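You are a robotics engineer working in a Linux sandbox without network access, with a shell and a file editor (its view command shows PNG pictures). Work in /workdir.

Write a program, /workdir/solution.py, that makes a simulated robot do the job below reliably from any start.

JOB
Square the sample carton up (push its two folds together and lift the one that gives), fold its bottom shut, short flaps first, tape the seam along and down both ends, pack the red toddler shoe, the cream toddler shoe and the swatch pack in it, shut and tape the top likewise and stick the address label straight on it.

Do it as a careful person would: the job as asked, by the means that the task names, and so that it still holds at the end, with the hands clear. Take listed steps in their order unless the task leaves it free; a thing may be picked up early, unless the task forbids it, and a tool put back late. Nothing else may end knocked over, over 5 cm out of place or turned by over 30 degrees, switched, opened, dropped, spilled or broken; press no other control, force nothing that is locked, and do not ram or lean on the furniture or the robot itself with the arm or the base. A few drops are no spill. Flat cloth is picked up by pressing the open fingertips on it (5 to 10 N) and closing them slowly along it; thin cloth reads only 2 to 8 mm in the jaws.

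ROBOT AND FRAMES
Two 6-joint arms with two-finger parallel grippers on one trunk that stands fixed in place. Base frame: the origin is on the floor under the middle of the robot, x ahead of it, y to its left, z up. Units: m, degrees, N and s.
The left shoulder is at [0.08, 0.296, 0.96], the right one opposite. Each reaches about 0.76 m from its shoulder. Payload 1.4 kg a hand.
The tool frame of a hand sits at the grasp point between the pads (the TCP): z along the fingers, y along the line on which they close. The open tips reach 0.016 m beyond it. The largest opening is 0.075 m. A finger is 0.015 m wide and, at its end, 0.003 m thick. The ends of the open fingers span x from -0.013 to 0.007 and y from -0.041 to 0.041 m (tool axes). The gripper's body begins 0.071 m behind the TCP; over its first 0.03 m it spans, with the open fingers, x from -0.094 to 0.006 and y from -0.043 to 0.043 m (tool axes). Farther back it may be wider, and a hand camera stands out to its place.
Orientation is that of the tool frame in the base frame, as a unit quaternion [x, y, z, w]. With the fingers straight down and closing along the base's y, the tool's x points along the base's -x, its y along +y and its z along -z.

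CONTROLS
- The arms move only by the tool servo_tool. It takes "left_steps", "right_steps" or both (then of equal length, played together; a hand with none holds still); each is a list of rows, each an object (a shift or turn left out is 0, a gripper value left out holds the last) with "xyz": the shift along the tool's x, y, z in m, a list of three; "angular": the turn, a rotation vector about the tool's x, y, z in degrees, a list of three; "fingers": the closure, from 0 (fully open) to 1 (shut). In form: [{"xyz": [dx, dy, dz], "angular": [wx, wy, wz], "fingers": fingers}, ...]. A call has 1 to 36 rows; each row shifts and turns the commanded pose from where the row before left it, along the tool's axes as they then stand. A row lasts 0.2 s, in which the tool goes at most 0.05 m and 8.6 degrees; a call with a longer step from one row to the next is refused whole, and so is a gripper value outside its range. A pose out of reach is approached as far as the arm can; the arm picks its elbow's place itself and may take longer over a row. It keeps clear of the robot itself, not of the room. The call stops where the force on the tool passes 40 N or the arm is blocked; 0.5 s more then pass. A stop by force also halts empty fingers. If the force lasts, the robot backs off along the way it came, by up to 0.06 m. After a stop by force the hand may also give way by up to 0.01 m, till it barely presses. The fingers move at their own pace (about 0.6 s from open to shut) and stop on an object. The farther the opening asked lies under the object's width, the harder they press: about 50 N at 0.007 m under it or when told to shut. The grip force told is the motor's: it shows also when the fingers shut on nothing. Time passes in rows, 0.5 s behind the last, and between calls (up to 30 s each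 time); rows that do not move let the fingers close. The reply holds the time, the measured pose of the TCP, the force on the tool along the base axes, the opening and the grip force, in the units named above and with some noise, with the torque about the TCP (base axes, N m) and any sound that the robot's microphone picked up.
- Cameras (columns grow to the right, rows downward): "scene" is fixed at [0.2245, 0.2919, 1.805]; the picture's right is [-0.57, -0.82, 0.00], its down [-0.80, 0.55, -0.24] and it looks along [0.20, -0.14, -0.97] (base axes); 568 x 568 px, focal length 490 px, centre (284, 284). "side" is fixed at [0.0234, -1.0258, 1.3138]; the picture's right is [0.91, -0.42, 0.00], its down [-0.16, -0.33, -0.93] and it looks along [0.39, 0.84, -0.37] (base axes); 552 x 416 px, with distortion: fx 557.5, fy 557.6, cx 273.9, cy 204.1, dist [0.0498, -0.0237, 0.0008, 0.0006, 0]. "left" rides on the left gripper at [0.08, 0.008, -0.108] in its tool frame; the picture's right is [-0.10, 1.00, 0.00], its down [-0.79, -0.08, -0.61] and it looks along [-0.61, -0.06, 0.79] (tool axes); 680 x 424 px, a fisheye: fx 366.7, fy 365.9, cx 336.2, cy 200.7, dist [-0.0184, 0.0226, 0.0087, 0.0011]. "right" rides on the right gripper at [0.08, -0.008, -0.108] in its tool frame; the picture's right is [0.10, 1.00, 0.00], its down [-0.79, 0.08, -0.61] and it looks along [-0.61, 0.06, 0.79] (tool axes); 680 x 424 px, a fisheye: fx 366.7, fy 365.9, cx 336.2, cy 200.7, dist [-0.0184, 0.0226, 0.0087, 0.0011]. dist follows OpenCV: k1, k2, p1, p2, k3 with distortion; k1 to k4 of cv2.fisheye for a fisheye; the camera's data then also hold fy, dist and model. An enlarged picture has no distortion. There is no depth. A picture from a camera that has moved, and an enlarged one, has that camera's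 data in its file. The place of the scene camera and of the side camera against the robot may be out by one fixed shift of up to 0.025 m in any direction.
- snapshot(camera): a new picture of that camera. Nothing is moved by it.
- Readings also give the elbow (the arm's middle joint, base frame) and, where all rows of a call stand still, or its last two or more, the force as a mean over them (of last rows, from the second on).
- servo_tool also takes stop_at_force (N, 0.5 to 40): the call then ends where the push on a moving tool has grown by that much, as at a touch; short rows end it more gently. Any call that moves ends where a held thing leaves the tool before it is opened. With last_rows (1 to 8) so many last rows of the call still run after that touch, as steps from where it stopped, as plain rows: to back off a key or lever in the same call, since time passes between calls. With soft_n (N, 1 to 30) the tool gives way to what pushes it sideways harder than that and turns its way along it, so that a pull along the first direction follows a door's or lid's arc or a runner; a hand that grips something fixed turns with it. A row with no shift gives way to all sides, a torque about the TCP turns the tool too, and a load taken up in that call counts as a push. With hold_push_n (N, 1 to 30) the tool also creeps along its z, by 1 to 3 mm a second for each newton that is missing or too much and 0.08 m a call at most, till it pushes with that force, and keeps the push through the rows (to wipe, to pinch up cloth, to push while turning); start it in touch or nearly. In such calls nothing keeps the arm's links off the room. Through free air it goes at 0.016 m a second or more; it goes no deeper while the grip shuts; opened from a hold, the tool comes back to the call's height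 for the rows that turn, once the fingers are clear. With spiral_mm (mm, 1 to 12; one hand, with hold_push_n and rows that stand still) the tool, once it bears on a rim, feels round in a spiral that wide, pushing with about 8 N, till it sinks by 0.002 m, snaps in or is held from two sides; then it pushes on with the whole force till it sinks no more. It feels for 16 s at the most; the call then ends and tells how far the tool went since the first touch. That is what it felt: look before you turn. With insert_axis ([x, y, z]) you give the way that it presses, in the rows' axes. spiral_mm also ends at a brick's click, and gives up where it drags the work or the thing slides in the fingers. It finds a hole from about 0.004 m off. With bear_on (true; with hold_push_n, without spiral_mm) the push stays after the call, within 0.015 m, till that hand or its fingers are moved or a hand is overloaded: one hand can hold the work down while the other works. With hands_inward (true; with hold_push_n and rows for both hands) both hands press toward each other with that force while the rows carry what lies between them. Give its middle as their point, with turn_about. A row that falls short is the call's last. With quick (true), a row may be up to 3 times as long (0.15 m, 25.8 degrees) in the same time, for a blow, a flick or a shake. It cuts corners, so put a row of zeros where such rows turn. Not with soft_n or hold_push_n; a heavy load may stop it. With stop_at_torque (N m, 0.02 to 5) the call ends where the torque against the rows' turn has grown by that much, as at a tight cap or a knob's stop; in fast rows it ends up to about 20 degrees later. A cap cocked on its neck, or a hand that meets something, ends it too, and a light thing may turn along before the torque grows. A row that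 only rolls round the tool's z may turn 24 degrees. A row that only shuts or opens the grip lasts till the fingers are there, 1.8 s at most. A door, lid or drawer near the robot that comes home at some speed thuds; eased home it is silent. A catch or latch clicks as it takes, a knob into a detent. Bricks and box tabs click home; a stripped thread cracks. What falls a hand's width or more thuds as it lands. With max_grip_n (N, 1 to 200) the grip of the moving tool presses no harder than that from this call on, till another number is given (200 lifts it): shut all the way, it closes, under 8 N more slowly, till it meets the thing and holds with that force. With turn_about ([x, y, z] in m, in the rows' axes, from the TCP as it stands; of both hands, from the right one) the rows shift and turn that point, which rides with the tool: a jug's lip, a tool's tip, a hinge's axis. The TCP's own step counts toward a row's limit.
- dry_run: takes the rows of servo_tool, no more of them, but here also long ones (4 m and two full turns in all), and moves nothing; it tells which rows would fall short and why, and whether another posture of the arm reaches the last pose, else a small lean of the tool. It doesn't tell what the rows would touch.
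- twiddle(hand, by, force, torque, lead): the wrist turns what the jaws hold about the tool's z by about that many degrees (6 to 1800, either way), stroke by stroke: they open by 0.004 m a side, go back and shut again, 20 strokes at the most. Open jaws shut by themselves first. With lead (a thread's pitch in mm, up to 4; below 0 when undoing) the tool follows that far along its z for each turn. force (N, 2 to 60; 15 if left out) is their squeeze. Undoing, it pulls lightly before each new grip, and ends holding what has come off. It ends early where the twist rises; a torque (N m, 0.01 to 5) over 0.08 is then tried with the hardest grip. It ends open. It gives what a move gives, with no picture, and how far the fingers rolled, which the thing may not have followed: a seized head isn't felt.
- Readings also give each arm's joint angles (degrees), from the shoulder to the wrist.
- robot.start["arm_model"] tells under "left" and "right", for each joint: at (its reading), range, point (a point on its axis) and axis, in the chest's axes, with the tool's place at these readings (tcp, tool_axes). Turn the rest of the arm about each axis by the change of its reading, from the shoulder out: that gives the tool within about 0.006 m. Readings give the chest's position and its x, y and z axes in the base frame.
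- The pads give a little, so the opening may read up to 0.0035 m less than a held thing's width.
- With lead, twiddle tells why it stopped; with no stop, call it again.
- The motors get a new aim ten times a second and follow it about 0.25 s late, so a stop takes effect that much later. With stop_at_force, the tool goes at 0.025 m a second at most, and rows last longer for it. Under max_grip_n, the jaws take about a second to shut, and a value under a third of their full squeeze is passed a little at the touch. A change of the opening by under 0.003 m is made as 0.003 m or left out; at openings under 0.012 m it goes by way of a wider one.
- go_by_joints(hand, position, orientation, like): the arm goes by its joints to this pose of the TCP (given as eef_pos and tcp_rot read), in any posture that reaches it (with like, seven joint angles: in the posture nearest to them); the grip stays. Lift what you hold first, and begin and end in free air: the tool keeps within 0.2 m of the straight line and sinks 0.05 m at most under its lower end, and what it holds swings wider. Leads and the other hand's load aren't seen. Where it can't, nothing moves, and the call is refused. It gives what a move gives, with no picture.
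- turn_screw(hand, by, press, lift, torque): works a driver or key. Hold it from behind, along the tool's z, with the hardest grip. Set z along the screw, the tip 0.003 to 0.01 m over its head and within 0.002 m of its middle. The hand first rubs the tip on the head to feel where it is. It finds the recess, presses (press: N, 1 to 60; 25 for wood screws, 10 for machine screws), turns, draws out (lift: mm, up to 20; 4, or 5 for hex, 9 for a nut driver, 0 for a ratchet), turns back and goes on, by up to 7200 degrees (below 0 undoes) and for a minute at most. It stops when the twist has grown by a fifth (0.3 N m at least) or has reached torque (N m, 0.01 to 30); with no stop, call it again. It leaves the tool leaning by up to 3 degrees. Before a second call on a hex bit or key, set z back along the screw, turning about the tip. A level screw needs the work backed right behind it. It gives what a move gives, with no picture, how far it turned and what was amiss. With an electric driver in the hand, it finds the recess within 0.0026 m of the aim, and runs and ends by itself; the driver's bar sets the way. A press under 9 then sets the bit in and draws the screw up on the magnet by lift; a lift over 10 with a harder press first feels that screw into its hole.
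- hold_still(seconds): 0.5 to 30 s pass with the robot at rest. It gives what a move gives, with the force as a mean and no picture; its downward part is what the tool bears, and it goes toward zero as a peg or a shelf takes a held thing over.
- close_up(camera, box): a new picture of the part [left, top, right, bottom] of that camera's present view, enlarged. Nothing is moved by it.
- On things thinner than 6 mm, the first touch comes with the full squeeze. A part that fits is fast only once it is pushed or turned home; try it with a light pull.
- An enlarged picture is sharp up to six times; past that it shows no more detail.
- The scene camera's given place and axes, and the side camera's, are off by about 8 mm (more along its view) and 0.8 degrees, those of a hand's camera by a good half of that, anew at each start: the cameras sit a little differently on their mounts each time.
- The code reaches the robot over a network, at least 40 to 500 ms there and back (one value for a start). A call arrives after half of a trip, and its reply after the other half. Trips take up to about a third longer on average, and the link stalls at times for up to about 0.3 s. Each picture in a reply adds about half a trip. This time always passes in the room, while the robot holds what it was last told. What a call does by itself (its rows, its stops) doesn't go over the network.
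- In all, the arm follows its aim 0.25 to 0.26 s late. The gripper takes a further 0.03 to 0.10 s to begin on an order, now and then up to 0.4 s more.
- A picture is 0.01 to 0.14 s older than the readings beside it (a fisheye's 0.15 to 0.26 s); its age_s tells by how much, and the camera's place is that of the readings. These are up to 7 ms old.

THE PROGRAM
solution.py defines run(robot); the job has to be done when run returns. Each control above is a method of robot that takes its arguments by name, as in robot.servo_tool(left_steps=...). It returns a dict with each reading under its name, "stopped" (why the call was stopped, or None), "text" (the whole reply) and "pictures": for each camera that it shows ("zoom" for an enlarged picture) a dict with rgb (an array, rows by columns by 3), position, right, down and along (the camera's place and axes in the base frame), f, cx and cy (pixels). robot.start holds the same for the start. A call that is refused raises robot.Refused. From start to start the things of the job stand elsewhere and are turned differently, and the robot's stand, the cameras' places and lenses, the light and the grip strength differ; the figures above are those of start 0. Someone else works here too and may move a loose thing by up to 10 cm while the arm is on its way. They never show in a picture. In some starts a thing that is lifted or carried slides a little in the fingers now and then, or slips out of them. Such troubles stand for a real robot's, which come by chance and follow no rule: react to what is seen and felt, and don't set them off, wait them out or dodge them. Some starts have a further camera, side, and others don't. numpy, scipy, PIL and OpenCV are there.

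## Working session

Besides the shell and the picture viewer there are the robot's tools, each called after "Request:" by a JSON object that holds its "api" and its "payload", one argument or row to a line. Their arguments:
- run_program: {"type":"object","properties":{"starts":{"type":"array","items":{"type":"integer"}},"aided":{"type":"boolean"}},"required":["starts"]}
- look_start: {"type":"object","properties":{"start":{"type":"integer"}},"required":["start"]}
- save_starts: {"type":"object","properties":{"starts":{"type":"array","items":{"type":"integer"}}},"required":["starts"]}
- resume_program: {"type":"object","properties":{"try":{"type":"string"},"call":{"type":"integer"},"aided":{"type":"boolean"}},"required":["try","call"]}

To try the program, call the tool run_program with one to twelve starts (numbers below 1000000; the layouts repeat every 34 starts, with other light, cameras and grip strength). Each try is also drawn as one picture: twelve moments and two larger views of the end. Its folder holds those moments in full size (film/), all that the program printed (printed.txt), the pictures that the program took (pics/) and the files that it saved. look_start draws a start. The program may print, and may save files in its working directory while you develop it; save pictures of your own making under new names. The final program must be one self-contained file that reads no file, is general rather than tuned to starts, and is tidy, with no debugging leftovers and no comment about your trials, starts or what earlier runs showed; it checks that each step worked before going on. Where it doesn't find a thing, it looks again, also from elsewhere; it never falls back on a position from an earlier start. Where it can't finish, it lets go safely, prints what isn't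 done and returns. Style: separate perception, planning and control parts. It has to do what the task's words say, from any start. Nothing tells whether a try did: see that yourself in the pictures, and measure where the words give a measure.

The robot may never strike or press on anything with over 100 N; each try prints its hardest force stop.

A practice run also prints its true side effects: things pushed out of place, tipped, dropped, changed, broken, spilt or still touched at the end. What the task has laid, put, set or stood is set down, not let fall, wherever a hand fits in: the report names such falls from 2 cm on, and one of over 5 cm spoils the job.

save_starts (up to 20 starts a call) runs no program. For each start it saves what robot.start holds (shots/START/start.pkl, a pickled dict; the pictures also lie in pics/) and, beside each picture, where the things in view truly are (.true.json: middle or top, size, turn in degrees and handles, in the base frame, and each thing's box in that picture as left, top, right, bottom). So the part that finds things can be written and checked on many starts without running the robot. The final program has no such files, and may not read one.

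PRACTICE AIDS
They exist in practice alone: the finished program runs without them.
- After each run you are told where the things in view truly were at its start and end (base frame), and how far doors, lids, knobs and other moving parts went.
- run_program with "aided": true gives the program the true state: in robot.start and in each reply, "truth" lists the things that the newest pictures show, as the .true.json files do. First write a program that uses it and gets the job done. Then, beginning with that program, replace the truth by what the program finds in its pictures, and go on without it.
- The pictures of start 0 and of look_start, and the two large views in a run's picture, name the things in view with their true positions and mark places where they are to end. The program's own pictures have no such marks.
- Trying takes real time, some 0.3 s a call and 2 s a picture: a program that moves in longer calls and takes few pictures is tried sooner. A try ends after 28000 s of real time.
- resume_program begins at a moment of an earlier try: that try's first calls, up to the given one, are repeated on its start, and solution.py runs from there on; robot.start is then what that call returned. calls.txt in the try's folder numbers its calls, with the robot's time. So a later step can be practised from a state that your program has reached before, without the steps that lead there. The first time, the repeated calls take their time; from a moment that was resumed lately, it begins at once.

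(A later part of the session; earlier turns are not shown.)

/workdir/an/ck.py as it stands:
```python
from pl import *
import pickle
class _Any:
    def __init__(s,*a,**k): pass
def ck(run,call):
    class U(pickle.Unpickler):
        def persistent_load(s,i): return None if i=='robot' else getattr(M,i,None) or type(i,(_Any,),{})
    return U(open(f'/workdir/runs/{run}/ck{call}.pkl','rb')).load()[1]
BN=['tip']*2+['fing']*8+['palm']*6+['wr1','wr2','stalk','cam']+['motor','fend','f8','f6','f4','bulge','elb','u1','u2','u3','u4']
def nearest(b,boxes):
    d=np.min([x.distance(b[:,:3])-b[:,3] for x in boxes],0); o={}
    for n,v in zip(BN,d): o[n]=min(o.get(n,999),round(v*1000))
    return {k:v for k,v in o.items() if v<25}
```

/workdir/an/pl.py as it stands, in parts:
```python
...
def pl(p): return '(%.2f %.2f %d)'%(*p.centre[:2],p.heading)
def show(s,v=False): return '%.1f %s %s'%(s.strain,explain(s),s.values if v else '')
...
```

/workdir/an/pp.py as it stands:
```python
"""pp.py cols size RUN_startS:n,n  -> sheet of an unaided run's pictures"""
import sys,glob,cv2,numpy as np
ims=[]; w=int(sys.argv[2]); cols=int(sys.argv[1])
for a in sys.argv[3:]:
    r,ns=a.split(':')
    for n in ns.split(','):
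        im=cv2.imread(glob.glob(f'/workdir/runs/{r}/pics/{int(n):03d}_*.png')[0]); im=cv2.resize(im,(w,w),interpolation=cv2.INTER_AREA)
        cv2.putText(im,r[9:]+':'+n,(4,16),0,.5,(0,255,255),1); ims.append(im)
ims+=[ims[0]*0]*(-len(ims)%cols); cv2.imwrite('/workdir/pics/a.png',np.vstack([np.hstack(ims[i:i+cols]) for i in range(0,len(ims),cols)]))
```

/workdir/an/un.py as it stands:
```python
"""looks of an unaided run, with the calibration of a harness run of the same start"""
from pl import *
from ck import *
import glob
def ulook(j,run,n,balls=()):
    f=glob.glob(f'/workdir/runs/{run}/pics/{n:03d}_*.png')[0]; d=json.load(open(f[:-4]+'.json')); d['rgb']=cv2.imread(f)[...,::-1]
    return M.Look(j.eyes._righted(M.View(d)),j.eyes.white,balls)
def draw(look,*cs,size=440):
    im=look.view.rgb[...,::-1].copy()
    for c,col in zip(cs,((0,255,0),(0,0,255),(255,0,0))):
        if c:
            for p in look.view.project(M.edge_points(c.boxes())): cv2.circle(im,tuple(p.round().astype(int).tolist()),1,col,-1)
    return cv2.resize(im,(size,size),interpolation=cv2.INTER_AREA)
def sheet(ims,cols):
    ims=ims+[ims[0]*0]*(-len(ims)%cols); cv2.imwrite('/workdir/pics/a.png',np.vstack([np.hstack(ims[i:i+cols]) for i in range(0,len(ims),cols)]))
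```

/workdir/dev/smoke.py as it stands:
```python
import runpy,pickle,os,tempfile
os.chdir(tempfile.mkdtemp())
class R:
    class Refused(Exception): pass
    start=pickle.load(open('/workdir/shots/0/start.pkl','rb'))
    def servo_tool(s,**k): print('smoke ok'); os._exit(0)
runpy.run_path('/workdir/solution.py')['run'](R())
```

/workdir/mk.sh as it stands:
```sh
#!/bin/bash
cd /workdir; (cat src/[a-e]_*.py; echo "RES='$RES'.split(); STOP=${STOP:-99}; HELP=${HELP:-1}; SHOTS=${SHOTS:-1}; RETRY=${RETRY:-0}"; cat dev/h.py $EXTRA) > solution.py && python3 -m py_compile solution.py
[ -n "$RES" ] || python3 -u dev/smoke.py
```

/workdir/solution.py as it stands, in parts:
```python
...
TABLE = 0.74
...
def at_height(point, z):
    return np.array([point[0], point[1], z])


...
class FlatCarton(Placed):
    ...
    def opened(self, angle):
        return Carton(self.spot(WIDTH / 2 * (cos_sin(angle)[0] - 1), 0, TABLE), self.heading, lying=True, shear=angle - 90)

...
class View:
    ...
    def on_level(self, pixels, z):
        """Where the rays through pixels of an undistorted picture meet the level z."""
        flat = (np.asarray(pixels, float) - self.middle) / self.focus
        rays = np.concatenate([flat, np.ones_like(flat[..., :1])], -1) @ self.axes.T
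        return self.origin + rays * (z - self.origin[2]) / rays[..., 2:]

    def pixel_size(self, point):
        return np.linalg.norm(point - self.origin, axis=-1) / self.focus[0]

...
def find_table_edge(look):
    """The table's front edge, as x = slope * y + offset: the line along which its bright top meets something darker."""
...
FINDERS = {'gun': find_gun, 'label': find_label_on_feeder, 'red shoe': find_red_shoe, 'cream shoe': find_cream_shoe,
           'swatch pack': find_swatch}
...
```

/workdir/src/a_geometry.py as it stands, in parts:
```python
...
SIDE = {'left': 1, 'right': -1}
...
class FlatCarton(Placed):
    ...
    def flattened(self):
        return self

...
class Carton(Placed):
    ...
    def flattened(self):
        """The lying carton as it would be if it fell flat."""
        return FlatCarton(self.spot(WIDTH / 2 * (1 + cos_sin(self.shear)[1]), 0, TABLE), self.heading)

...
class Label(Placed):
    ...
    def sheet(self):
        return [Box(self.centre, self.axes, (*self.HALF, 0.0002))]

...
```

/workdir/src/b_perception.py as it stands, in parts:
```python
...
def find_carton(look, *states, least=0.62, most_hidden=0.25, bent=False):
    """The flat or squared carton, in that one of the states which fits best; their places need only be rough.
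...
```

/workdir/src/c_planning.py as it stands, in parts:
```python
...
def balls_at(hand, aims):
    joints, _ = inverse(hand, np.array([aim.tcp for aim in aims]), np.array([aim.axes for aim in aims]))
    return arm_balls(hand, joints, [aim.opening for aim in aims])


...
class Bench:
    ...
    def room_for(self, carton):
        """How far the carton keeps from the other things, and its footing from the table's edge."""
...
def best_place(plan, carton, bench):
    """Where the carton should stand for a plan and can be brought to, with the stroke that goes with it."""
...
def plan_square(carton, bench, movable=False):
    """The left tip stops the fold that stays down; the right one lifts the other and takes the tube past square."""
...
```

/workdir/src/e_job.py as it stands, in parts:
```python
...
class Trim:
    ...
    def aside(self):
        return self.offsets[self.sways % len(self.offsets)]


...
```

View /workdir/pics/ends110.png

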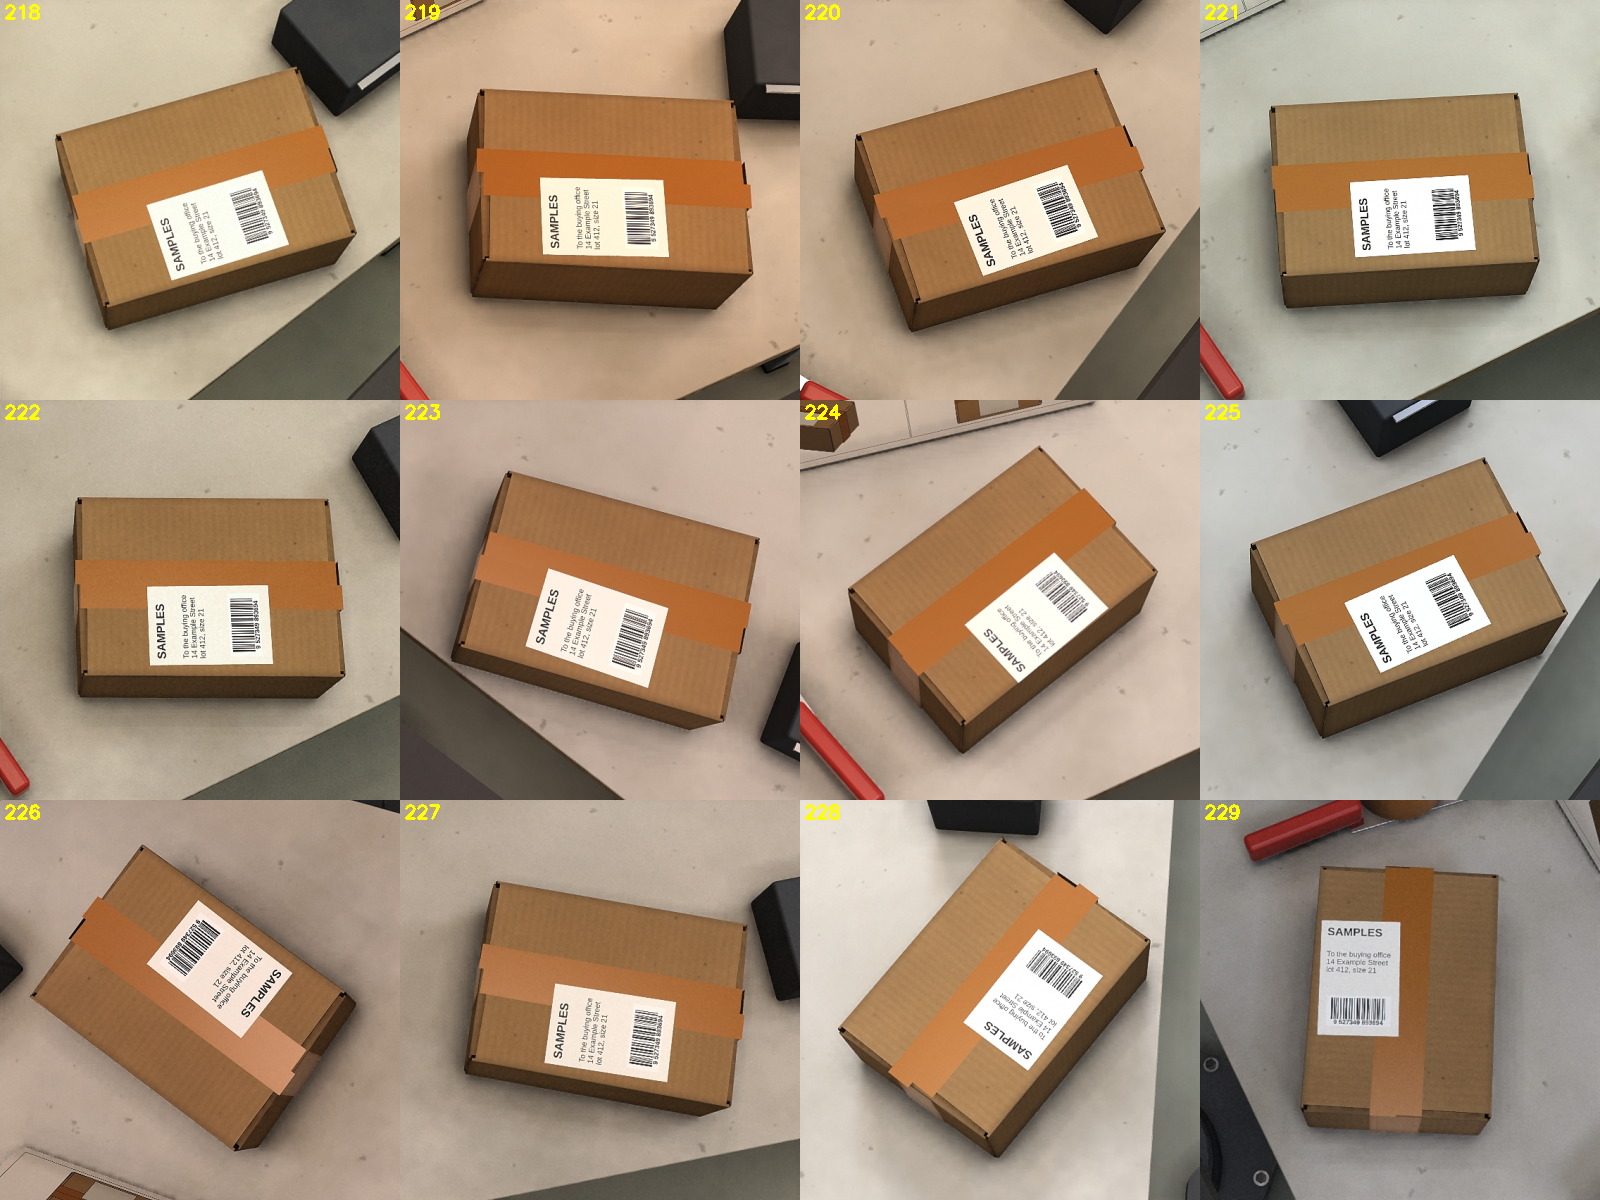

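View /workdir/runs/110_start223/film.png

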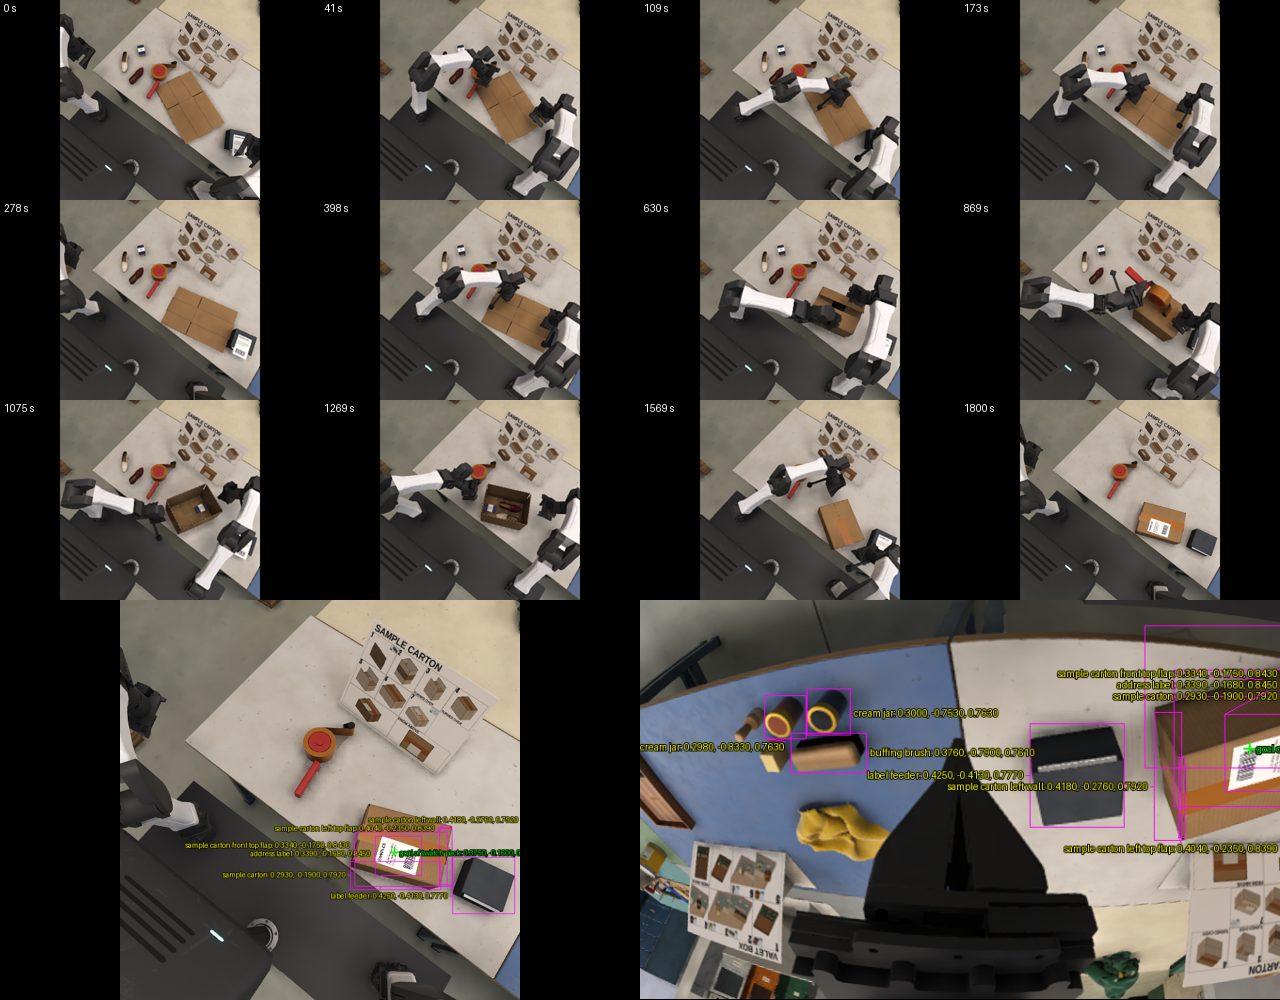

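```bash
cd /workdir; ls runs/110_start223/pics | grep png | sed -n 14,60p | tr '\n' ' '; sed -n '/^def plan_drag/,/^def plan_stand/p' src/c_planning.py
```

```text
031_left.png 032_right.png 035_zoom.png 036_scene.png 037_zoom.png 038_zoom.png 053_zoom.png 071_zoom.png 090_zoom.png 110_zoom.png 130_zoom.png 147_zoom.png 165_zoom.png 184_zoom.png 202_zoom.png 220_zoom.png 240_zoom.png 253_zoom.png 260_zoom.png 262_zoom.png 273_zoom.png 287_zoom.png 289_zoom.png 290_zoom.png 292_zoom.png 302_zoom.png 318_zoom.png 340_zoom.png 341_zoom.png 348_zoom.png 358_zoom.png 367_zoom.png 370_zoom.png 390_zoom.png 412_zoom.png 413_zoom.png 422_zoom.png 431_zoom.png 434_zoom.png 443_zoom.png 445_zoom.png 468_zoom.png 470_zoom.png 478_zoom.png 487_zoom.png 496_zoom.png 498_zoom.png def plan_drag(carton, bench, goal):
    """Two fingertips press a carton flat that is not yet square, and slide it toward the goal."""
    top = edge_points(carton.boxes())[:, 2].max() - TABLE

    def build(flat, share, line, apart, nearer, pitch, lean):
        def state(part):
            return flat.moved(*(goal.centre - flat.centre)[:2] * part * share, (goal.heading - flat.heading) * part * share)

        def aim(hand, part, height, force):
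            grip = Placed(state(part).centre, line + state(part).heading - state(0.5).heading)
            axes = hand_axes(Placed(ZERO, -90), hand, pitch, lean)
            return Aim(grip.spot(-SIDE[hand] * apart, -nearer, TABLE + height), axes, push=-UP * force)

        phases = {'come': both(aim, (0, top + 0.085, 0), (0, top + 0.011, 0)),
                  'pull': both(aim, *[(0, height, 3) for height in np.arange(0.011, top, 0.013)[::-1]],
                               *[(min(part / 6, 1), 0.011, 3) for part in range(1, 10)]),
                  'go': both(aim, (1, top + 0.08, 0))}
        return Stroke(phases, result=state(1))

    return tune(build, carton.flattened(), bench, share=(0.3, 1, 1, 3), line=(-130, -90, -50), apart=(0.07, 0.11, 0.115),
                nearer=(-0.02, 0, 0.02), pitch=(-10, 10, 35), lean=(0, 15, 35))


def plan_square(carton, bench, movable=False):
    """The left tip stops the fold that stays down; the right one lifts the other and takes the tube past square."""
    face = np.array([0, 0.008, -0.016])

    def build(flat, pitch, lean, across, slide):
        along = flat.along

        def aim(hand, x, z, lean, push=ZERO, at=TIPS):
            axes = turn(flat.across, -SIDE[hand] * lean) @ hand_axes(flat, hand, pitch)
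            return Aim(flat.spot(x - flat.HALF, across, TABLE + z), axes, push=push, at=at)

        def pair(*rows):
            return {'left': [left for left, _ in rows], 'right': [right for _, right in rows]}

        def beside(z, push=ZERO):
            return aim('left', -0.011, z, 0, push), aim('right', 0.425, z, 0, push)

        def squeeze(force, z, up):
            return aim('left', 0.005, 0, lean, along * force - UP * 2), aim('right', 0.418, z, 0, UP * up - along * force)

        def rise(angle, force, inward=0, outward=lean, at=TIPS):
            c, s = cos_sin(angle)
            push = (along + UP * WIDTH * s / (LENGTH + WIDTH * c)) * force
            shift, climb = (slide * min(angle - 55, 35) / 35, 0.015) if at is face and angle >= 55 else (0, 0)
            x, z = (0.242, 0.007) if at is face else (0.246, -0.004)
            return (aim('left', 0.005 + shift + climb * c / s, climb, outward, push),
                    aim('right', x + shift + WIDTH * c, z + WIDTH * s, -inward, -push, at))

        def over(angle, inward, press, pull=1.1):
            c, s = cos_sin(angle + 2)
            push = (UP * c - along * s) * pull - (along * c + UP * s) * press
            return aim('right', 0.242 + slide + WIDTH * c, 0.007 + WIDTH * s, -inward, push, face)

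        back = over(110, 15, 0, 0)
        away = aim('left', slide - 0.17, 0.16, 20)
        phases = {
            'come': pair(beside(0.13), beside(0.07), beside(0.045), beside(0.015)),
            'touch': pair(beside(0, -UP * 2)),
            'close': pair(squeeze(6, 0, -2)),
            'lift': pair(squeeze(10, 0, 0), squeeze(10, 0.02, 2)),
            'press': pair(squeeze(18, 0.02, 1), squeeze(25, 0.022, 2)),
            'raise': pair(rise(14, 22), rise(20, 17), rise(30, 12)),
            'open': pair(rise(42, 7), rise(55, 3), rise(70, 2), rise(80, 1.5), *[rise(angle, 0) for angle in (60, 40, 25, 15)]),
            'regrip': {'left': [aim('left', -0.001, 0, lean)],
                       'right': [rise(15, 0)[1].shifted(along * 0.015), rise(20, 0, at=face)[1].shifted(along * 0.016)]},
            'erect': pair(*[rise(*row, at=face) for row in ((22, 3), (35, 2.5), (48, 2), (55, 1.5, 5), (65, 1.5, 12),
                                                            (78, 1.5, 22, 28), (90, 1.5, 32, 35), (97, 1.5, 35, 38))]),
            'bear': {'right': [over(95, 35, 3)]},
            'yield': {'left': [aim('left', slide - 0.025, 0.04, 38), away]},
            'overbend': {'right': [over(110, 35, 2), over(125, 30, 1.5), over(140, 20, 1), over(150, 15, 0.5)]},
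            'ease': {'right': [over(140, 15, 0), over(125, 15, 0), over(110, 15, 0)]},
            'go': {'right': [back.shifted(UP * 0.07 + along * 0.03)]}}
        landing = np.array([(*path[2].point, 0.012) for path in phases['come'].values()])[:, None]
        rising = np.array([(*flat.spot(flat.HALF - 0.01, out, TABLE + 0.07), 0.008) for out in np.linspace(-1, 1, 12) * flat.DEPTH])
        far_edge = np.array([(*flat.spot(x, flat.DEPTH, TABLE + 0.077), 0.008) for x in np.linspace(0, flat.HALF - 0.01, 12)])
        feeder = bench.things['label']
        return Stroke(phases, bench.things['gun'].boxes(), bare=0, snug=0.014,
                      gaps=[*gap_to_boxes(landing, bench.boxes()), gap_to_boxes(rising, feeder.sheet()), gap_to_boxes(far_edge, feeder.boxes())],
                      result=Carton(flat.spot(LENGTH / 2 + slide - flat.HALF, 0, TABLE), flat.heading, lying=True))

    return tune(build, carton.flattened(), bench, movable, ['gun'], pitch=(0, 10, 32, 2), lean=(21, 24, 27, 2),
                across=(-0.025, 0, 0.025), slide=(0.09, 0.12, 0.13))


# --- Moving the squared carton ---

def plan_stand(carton, bench, goal):
```

```bash
cd /workdir; python3 an/pp.py 5 340 110_start223:35,53,71,90,110,130,147,165,184,202,220,240,253,260,262
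```

```text
(no output)
```

View /workdir/pics/a.png

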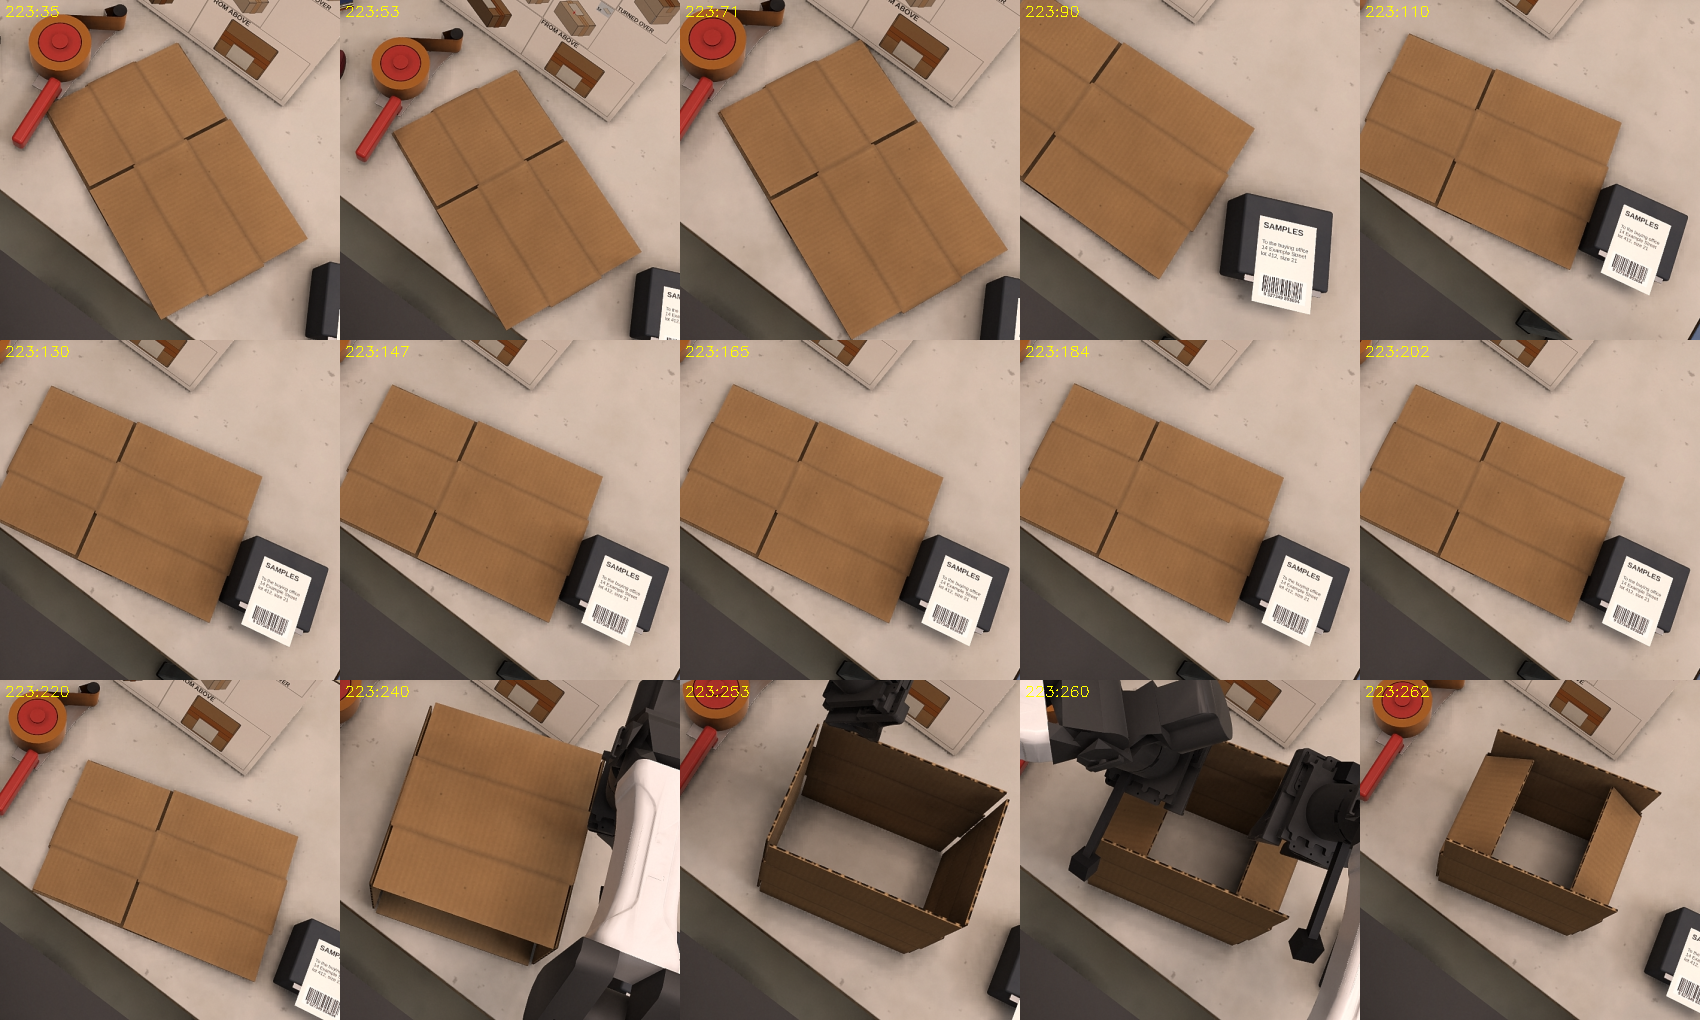

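```bash
cd /workdir; cp solution.py bak/solution_run110.py; STOP=5 HELP=0 SHOTS=0 RETRY=1 ./mk.sh
```

```text
smoke ok
```

Request:
{"api": "run_program", "payload": {
  "starts": [223],
  "aided": true
}}

```text
start 223: the program ran to its end; ended at 308 s after 110 calls; force stops 0; side effects: none; picture: runs/111_start223/film.png
truly, at the start (base frame, m): toddler shoe middle [0.409, 0.349, 0.762], turned 2.0 degrees; sample carton inside top [0.442, 0.053, 0.828], turned -116.0 degrees; toddler shoe middle [0.435, 0.478, 0.763], turned -149.0 degrees; swatch pack middle [0.58, 0.446, 0.752], turned 51.0 degrees; address label middle [0.394, -0.405, 0.815], turned -66.0 degrees; label feeder middle [0.418, -0.394, 0.777], turned -66.0 degrees; sample carton right wall middle [0.393, -0.152, 0.745], turned to 2.0 degrees (shut 90.0, open 0.0); sample carton right bottom flap middle [0.312, -0.112, 0.745], turned to -0.0 degrees (shut 90.0, open 0.0); sample carton back wall middle [0.408, -0.12, 0.752], turned to 178.0 degrees (shut 90.0, open 0.0); sample carton back top flap middle [0.493, -0.16, 0.752], turned to 0.0 degrees (shut 90.0, open 0.0); sample carton back bottom flap middle [0.324, -0.079, 0.752], turned to 0.0 degrees (shut 90.0, open 0.0); cream jar middle [0.3, -0.753, 0.763], turned -91.0 degrees
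truly, at the end (base frame, m): sample carton middle [0.323, -0.084, 0.876], turned -102.0 degrees; toddler shoe middle [0.409, 0.349, 0.762], turned 2.0 degrees; sample carton inside top [0.407, -0.102, 0.921], turned -102.0 degrees; toddler shoe middle [0.435, 0.478, 0.763], turned -149.0 degrees; swatch pack middle [0.58, 0.446, 0.752], turned 51.0 degrees; address label middle [0.394, -0.405, 0.815], turned -66.0 degrees; label feeder middle [0.418, -0.394, 0.777], turned -66.0 degrees; sample carton right wall middle [0.381, -0.224, 0.876], turned to 88.3 degrees (shut 90.0, open 0.0); sample carton right bottom flap middle [0.391, -0.182, 0.92], turned to 94.2 degrees (shut 90.0, open 0.0); cream jar middle [0.3, -0.753, 0.763], turned -91.0 degrees; sample carton right top flap middle [0.381, -0.224, 0.787], turned to 0.2 degrees (shut 90.0, open 0.0); sample carton front bottom flap middle [0.356, -0.091, 0.953], turned to 53.5 degrees (shut 90.0, open 0.0); buffing brush middle [0.376, -0.79, 0.761], turned -87.0 degrees; cream jar middle [0.298, -0.833, 0.763], turned -91.0 degrees
truly, parts that move: sample carton right wall turns from 90 (shut) to 0 (open) degrees: 2 at the start, 2 to 135 on the way, 88.3 at the end; sample carton right bottom flap turns from 90 (shut) to 0 (open) degrees: -0 at the start, -0 to 154.3 on the way, 94.2 at the end; sample carton back wall turns from 90 (shut) to 0 (open) degrees: 178 at the start, 45 to 178 on the way, 91.7 at the end; sample carton back top flap turns from 90 (shut) to 0 (open) degrees: 0 at the start, -1.2 to 1.3 on the way, -1 at the end; sample carton back bottom flap turns from 90 (shut) to 0 (open) degrees: 0 at the start, -3.1 to 90.4 on the way, 53.5 at the end; sample carton front bottom flap turns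 from 90 (shut) to 0 (open) degrees: 0 at the start, 0 to 90.6 on the way, 53.5 at the end; sample carton left bottom flap turns from 90 (shut) to 0 (open) degrees: 0 at the start, -0.1 to 163.3 on the way, 99.9 at the end; sample carton left wall turns from 90 (shut) to 0 (open) degrees: 2 at the start, 2 to 135 on the way, 88.3 at the end
Trying again: stopped in row 7 (right hand): the arm was blocked; the commanded pose is now the measured one.
done 307.5
```

```bash
cd /workdir; cp bak/solution_run110.py solution.py; grep "SEE label\|SEE gun" runs/111_start223/trace.txt | head -3; sed -n '/^=== 1 /,/^=== 2 /p' runs/111_start223/trace.txt | grep -v "settle\|follow\|pic " | sed 's/ b:[-0-9,]* t:[-0-9,]*//' | cut -c1-140 | head -70; ls runs/111_start223/ck*; sed -n 28,75p runs/110_start223/calls.txt | tr '\n' ';'
```

```text
   SEE gun [480 219] 5.8 err [6 -2] -0.2  
   SEE label [393 -405] -156.6 err [-1 0] -0.6  
=== 1 square the carton up (call 30, real 49s)
   PLAN strain 0.43
 32   60s come.square              l[2 -1 -1] r[3 0 1] c[445 -43 747] h-115 t0 w2  
 35   64s square                   l[5 -2 -3]f2 r[9 1 -1]f2 c[445 -43 747] h-115 t0 w2  
 36   66s square                   l[5 5 -4]f6 r[9 3 -2]f6 c[438 -55 747] h-116 t0 w2  
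 37   68s square                   l[4 1 0]f10 r[-5 0 -3]f10 c[443 -57 758] h-114 t0 w2  
 38   71s square                   l[0 0 0] r[0 0 0] c[447 -57 763] h-113 t0 w8  
!! Trying again: stopped in row 7 (right hand): the arm was blocked; the commanded pose is now the measured one.
 39   74s draw_back.let_go         l[6 6 6] r[-3 -3 3] c[440 -66 747] h-114 t0 w2  
   SEE carton 0.4s [441 -66] -115.4  shear -84 
   PLAN strain 0.36
 43   91s come.square              l[0 -2 -3] r[1 0 1] c[440 -66 747] h-114 t0 w2  
 45   94s square                   l[3 -1 -2]f2 r[7 1 0]f2 c[440 -66 747] h-114 t0 w2  
 46   96s square                   l[1 0 -3]f6 r[3 -1 -1]f6 c[438 -72 747] h-114 t0 w2  
 47   98s square                   l[3 2 -1]f10 r[-6 -1 -3]f10 c[441 -72 758] h-113 t0 w2  
 48  100s square                   l[7 5 -1]f25 r[-13 -4 -7]f25 c[444 -72 760] h-113 t0 w10  
 49  103s square                   l[2 2 -2]f12 r[-10 -1 -8]f12 c[449 -61 790] h-113 t0 w33  
 50  104s square                   l[2 2 -2]f12 r[-10 -1 -8]f12 c[449 -61 790] h-113 t0 w33  
 51  111s square                   l[-1 -1 -1] r[4 4 1] c[440 -70 766] h-114 t0 w15  
 52  113s square                   l[-3 -1 -1] r[-3 2 -2] c[440 -70 766] h-114 t0 w15  
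 53  119s square.ERECT             l[-9 -12 5]f1 r[2 9 -13]f1 c[423 -107 834] h-114 t0 w87  
 54  120s square.BEAR              r[1 9 -12]f3 c[423 -107 834] h-114 t0 w87  
 55  124s square.YIELD             l[-4 -3 -1] c[421 -104 828] h-112 t0 w83  
 56  127s square.OVERBEND          r[16 27 -18]f1 c[455 -30 804] h-112 t0 w135  
 58  145s square.OVERBEND          r[-6 1 1]f1 c[444 -57 826] h-112 t0 w103  
 59  147s square.OVERBEND.GO       r[1 2 -2] c[439 -69 828] h-112 t0 w94  
   SEE carton 6.3s NONE   
   SEE carton 0.5s [441 -70] -113.1  shear 4 
=== 2 stand it bottom up (call 62, real 164s)
runs/111_start223/ck0.pkl
runs/111_start223/ck30.pkl
runs/111_start223/ck62.pkl
runs/111_start223/ck77.pkl
runs/111_start223/ck95.pkl
28 50.3 s servo_tool;29 50.4 s close_up;30 52.1 s snapshot;31 52.2 s close_up;32 52.3 s close_up;33 60.2 s servo_tool;34 62.8 s servo_tool;35 64.0 s servo_tool;36 65.2 s servo_tool;37 66.9 s servo_tool;38 68.9 s servo_tool;39 71.1 s servo_tool;40 73.5 s servo_tool;41 76.7 s servo_tool;42 83.7 s servo_tool;43 83.8 s close_up;44 99.3 s servo_tool;45 101.5 s servo_tool;46 102.7 s servo_tool;47 103.8 s servo_tool;48 108.8 s servo_tool;49 112.4 s servo_tool;50 113.2 s servo_tool;51 114.7 s servo_tool;52 115.5 s servo_tool;53 118.7 s servo_tool;54 122.9 s servo_tool;55 123.9 s servo_tool;56 126.9 s servo_tool;57 126.9 s close_up;58 138.2 s servo_tool;59 140.2 s servo_tool;60 141.3 s servo_tool;61 142.5 s servo_tool;62 143.9 s servo_tool;63 145.2 s servo_tool;64 146.6 s servo_tool;65 147.9 s servo_tool;66 149.3 s servo_tool;67 150.8 s servo_tool;68 151.9 s servo_tool;69 153.1 s servo_tool;70 154.3 s servo_tool;71 157.1 s servo_tool;72 164.1 s servo_tool;73 164.2 s close_up;74 172.7 s servo_tool;75 174.7 s servo_tool;
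```

```bash
cd /workdir/an; sed -n '/^def find_carton/,/^def top_agrees/p' ../src/b_perception.py; sed -n '/^class FlatCarton/,/^class Gun/p' ../src/a_geometry.py | grep -n -A8 "def flattened\|def opened"; cat > z223.py <<'EOF'
from un import *
j=ck('111_start223',30); flat=j.carton; s=plan_square(flat,j.bench); print(pl(flat),show(s))
hoped=[s.result]+[replace(s.result,shear=x) for x in (-45,-65)]
c=flat; ims=[]
for n in (53,71):
    lk=ulook(j,'110_start223',n); f=find_carton(lk,c,*hoped,least=.86); print(n,f and (type(f).__name__,pl(f),getattr(f,'shear',None))); ims.append(draw(lk,f))
    c=f.flattened() if isinstance(f,Carton) and f.shear<-82 else f
    s=plan_square(c,j.bench); print('  in place',show(s),'room',np.round(j.bench.room_for(c),3))
    hoped=[s.result]+[replace(s.result,shear=x) for x in (-45,-65)]
    b=best_place(plan_square,c,j.bench); print('  best',pl(b.place),show(b),np.round(j.bench.room_for(b.place),3))
sheet(ims,2)
EOF
python3 z223.py
```

```text
def find_carton(look, *states, least=0.62, most_hidden=0.25, bent=False):
    """The flat or squared carton, in that one of the states which fits best; their places need only be rough.
    With `bent`, so do the angles of the upper flaps."""
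    colour = look.card if isinstance(states[0], FlatCarton) else look.brown
    walled_in = look.clean(filled(look.clean(colour, gaps=0.005)), 0.02)
    mask = look.clean(look.clean(colour | walled_in, gaps=0.001), 0.002, 0.005)
    mask = np.any([part for part, *_ in look.patches(mask, TABLE, 0.003)] or [mask], axis=0)
    bulk = next(blobs(look.clean(next(blobs(mask), mask), 0.03)), None)
    if bulk is None:
        return None

    def middle(image):
        return look.view.on_level(np.argwhere(image).mean(0)[::-1], TABLE + 0.1) if image.any() else ZERO

    def limp(state):
        return isinstance(state, Carton) and state.lower == OPEN and state.upper != SHUT

    def least_card(state):
        """A label may cover a part of the finished carton."""
        return 0.7 if isinstance(state, Carton) and state.lower == state.upper == SHUT else 0.88

    def fit(start):
        def varied(x):
            return replace(nudged(start, x), shear=start.shear + x[3]) if limp(start) else nudged(start, x)

        def boxes(x):
            return (replace(varied(x), upper=tuple(start.upper + 0.2 * x[-4:-1])) if loose else varied(x)).boxes()

        loose = bent and isinstance(start, Carton) and start.upper != SHUT
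        x, agreement = look.fit(mask, boxes, 3 + limp(start) + 3 * loose)
        covered = look.view.silhouette(boxes(x))
        likely = (agreement > least and look.hidden[filled(covered)].mean() < most_hidden
                  and (mask | look.dark | look.reddish)[covered & ~look.hidden].mean() > least_card(start) and top_agrees(look, varied(x)))
        return agreement * likely, varied(x)

    def centred(state):
        return state.moved(*(middle(bulk) - middle(filled(look.view.silhouette(state.boxes()))))[:2])

    fits = [fit(state) for state in states]
    starts = [centred(state) for state in states]
    starts += [centred(replace(state, shear=shear)) for state in states if limp(state) for shear in (0, -25) if abs(shear - state.shear) > 12]
    for turned in (0, 15, -15, 35, -35, 60, -60, 90):
        if max(agreement for agreement, _ in fits) > (0.85 if abs(turned) < 30 else 0):
            break
        fits += [fit(start.moved(0, 0, turned)) for start in starts if abs(turned) < 40 or not (limp(start) and start.lying)]
    agreement, carton = max(fits, key=lambda found: found[0])
    return carton if agreement else None


def top_agrees(look, carton):
5:    def flattened(self):
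6-        return self
7-
8:    def opened(self, angle):
9-        return Carton(self.spot(WIDTH / 2 * (cos_sin(angle)[0] - 1), 0, TABLE), self.heading, lying=True, shear=angle - 90)
10-
11-    def boxes(self):
12-        panels = []
13-        for size, along, height, slope, deep in ((LENGTH, -WIDTH, 0.002, 0, 0.137), (WIDTH, LENGTH, 0.005, 2, 0.133),
14-                                                 (WIDTH, -LENGTH, 0.009, 2, 0.133), (LENGTH, WIDTH, 0.012, 0, 0.137)):
15-            centre, axes = self.spot(along / 2, 0, TABLE + height), self.axes @ turn(LEFTWARD, -slope)
16-            panels += [Box(centre, axes, (size / 2, deep - FLAP, BOARD / 2)), Box(centre, axes, (size / 2 - 0.003, deep, BOARD / 2))]
--
57:    def flattened(self):
58-        """The lying carton as it would be if it fell flat."""
59-        return FlatCarton(self.spot(WIDTH / 2 * (1 + cos_sin(self.shear)[1]), 0, TABLE), self.heading)
60-
61-    def on_flap(self, outward, angle, radius, gap=0.0):
62-        """A point over an upper flap, given the way that its wall faces, and the direction that folds the flap."""
63-        short = abs(outward @ self.along) > 0.5
64-        c, s = cos_sin(angle)
65-        crease = at_height(self.centre + outward * (LENGTH if short else WIDTH) / 2, self.rim - BOARD * short)
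(0.45 -0.04 -116) 0.4  
53 ('FlatCarton', '(0.44 -0.06 -115)', None)
  in place 0.4   room [0.073 0.018]
  best (0.41 -0.08 -104) 0.0   [0.075 0.02 ]
71 ('FlatCarton', '(0.47 -0.08 -115)', None)
  in place 0.2   room [ 0.098 -0.   ]
  best (0.41 -0.07 -102) 0.0   [0.081 0.029]
```

```bash
cd /workdir/an; cmp ../solution.py ../bak/solution_run110.py && echo restored; cat > z223.py <<'EOF'
from un import *
j=ck('111_start223',30); flat=j.carton
for n in (53,71,90,110,130,147,165,184,202,220):
    lk=ulook(j,'110_start223',n); v=lk.view; c=v.on_level(np.array(v.rgb.shape[1::-1])/2,TABLE+0.08)
    f=find_carton(lk,replace(flat,centre=at_height(c,TABLE),heading=-100))
    print(n,'aimed',c[:2].round(3),'r %.3f'%(v.pixel_size(c)*v.rgb.shape[0]/2),f and pl(f))
lk=ulook(j,'110_start223',71); f=find_carton(lk,flat)
for a in (9,12,16):
    c=f.opened(a); g=find_carton(lk,c,least=.86); print(a,g and (pl(g),round(g.shear)))
    c=g or c; s=plan_square(c,j.bench); print('  in place',show(s),'room',np.round(j.bench.room_for(c),3))
    b=best_place(plan_square,c,j.bench); print('  best',pl(b.place),show(b),np.round(j.bench.room_for(b.place),3))
for n in (37,38):
    lk=ulook(j,'110_start223',n); print(n,{k:(lambda f:f and pl(f))(fn(lk)) for k,fn in FINDERS.items()})
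print(j.bench.edge,find_table_edge(ulook(j,'110_start223',36)))
EOF
python3 z223.py
```

```text
restored
53 aimed [ 0.448 -0.044] r 0.290 (0.44 -0.06 -115)
71 aimed [ 0.448 -0.062] r 0.250 (0.47 -0.08 -115)
90 aimed [ 0.427 -0.238] r 0.250 (0.43 -0.09 -90)
110 aimed [ 0.406 -0.22 ] r 0.286 (0.42 -0.14 -79)
130 aimed [ 0.423 -0.21 ] r 0.288 (0.42 -0.14 -80)
147 aimed [ 0.421 -0.211] r 0.288 (0.42 -0.14 -80)
165 aimed [ 0.421 -0.211] r 0.288 (0.42 -0.14 -80)
184 aimed [ 0.421 -0.211] r 0.288 (0.42 -0.14 -81)
202 aimed [ 0.421 -0.21 ] r 0.289 (0.42 -0.14 -80)
220 aimed [ 0.432 -0.101] r 0.290 (0.43 -0.11 -76)
9 ('(0.47 -0.07 -115)', -84)
  in place 0.3   room [0.131 0.012]
  best (0.43 -0.08 -105) 0.0   [0.087 0.028]
12 ('(0.47 -0.07 -115)', -84)
  in place 0.3   room [0.131 0.012]
  best (0.43 -0.08 -105) 0.0   [0.087 0.028]
16 ('(0.47 -0.07 -115)', -84)
  in place 0.3   room [0.131 0.011]
  best (0.43 -0.08 -105) 0.0   [0.087 0.028]
37 {'gun': '(0.48 0.22 5)', 'label': None, 'red shoe': '(0.41 0.34 363)', 'cream shoe': '(0.45 0.48 -147)', 'swatch pack': '(0.59 0.44 50)'}
38 {'gun': None, 'label': '(0.39 -0.40 -156)', 'red shoe': None, 'cream shoe': None, 'swatch pack': None}
(np.float64(0.030000000000000304), np.float64(0.2440000000000001)) (np.float64(0.030000000000000304), np.float64(0.2440000000000001))
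```

```bash
cd /workdir/an; cat > z223.py <<'EOF'
from un import *
j=ck('111_start223',30); flat=j.carton; s=plan_square(flat,j.bench)
hoped=[s.result]+[replace(s.result,shear=x) for x in (-45,-65)]
balls=np.vstack([balls_at(h,[aside(h,55)])[0] for h in SIDE])
d=lambda f:f and (type(f).__name__,pl(f),round(getattr(f,'shear',-90)),'flat at',pl(f.flattened()))
for n in (53,71):
    lk=ulook(j,'110_start223',n,balls)
    print(n,'all',d(find_carton(lk,flat,*hoped,least=.86)))
    for st in [flat]+hoped: print('   from',round(getattr(st,'shear',-90)),d(find_carton(lk,st,least=.86)))
f=find_carton(lk,hoped[0],least=.8)
if f:
    print(show(plan_square(f,j.bench))); b=best_place(plan_square,f,j.bench); print('best',pl(b.place),show(b))
EOF
python3 z223.py
```

```text
53 all ('FlatCarton', '(0.44 -0.06 -115)', -90, 'flat at', '(0.44 -0.06 -115)')
   from -90 ('FlatCarton', '(0.44 -0.06 -115)', -90, 'flat at', '(0.44 -0.06 -115)')
   from 0 ('Carton', '(0.45 -0.06 -115)', 95, 'flat at', '(0.37 -0.22 -115)')
   from -45 ('Carton', '(0.44 -0.06 -115)', -84, 'flat at', '(0.44 -0.06 -115)')
   from -65 ('Carton', '(0.44 -0.06 -115)', -84, 'flat at', '(0.44 -0.06 -115)')
71 all ('FlatCarton', '(0.47 -0.08 -115)', -90, 'flat at', '(0.47 -0.08 -115)')
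   from -90 ('FlatCarton', '(0.47 -0.08 -115)', -90, 'flat at', '(0.47 -0.08 -115)')
   from 0 ('Carton', '(0.47 -0.08 -115)', 95, 'flat at', '(0.40 -0.23 -115)')
   from -45 ('Carton', '(0.47 -0.07 -115)', -84, 'flat at', '(0.47 -0.08 -115)')
   from -65 ('Carton', '(0.47 -0.07 -115)', -84, 'flat at', '(0.47 -0.08 -115)')
1.4 l:reach@come 0.9 r:label@open 1.1 r:rt@come 0.6 gap2 1.2 gap3 1.4 
best (0.44 -0.27 -80) 0.0  
```

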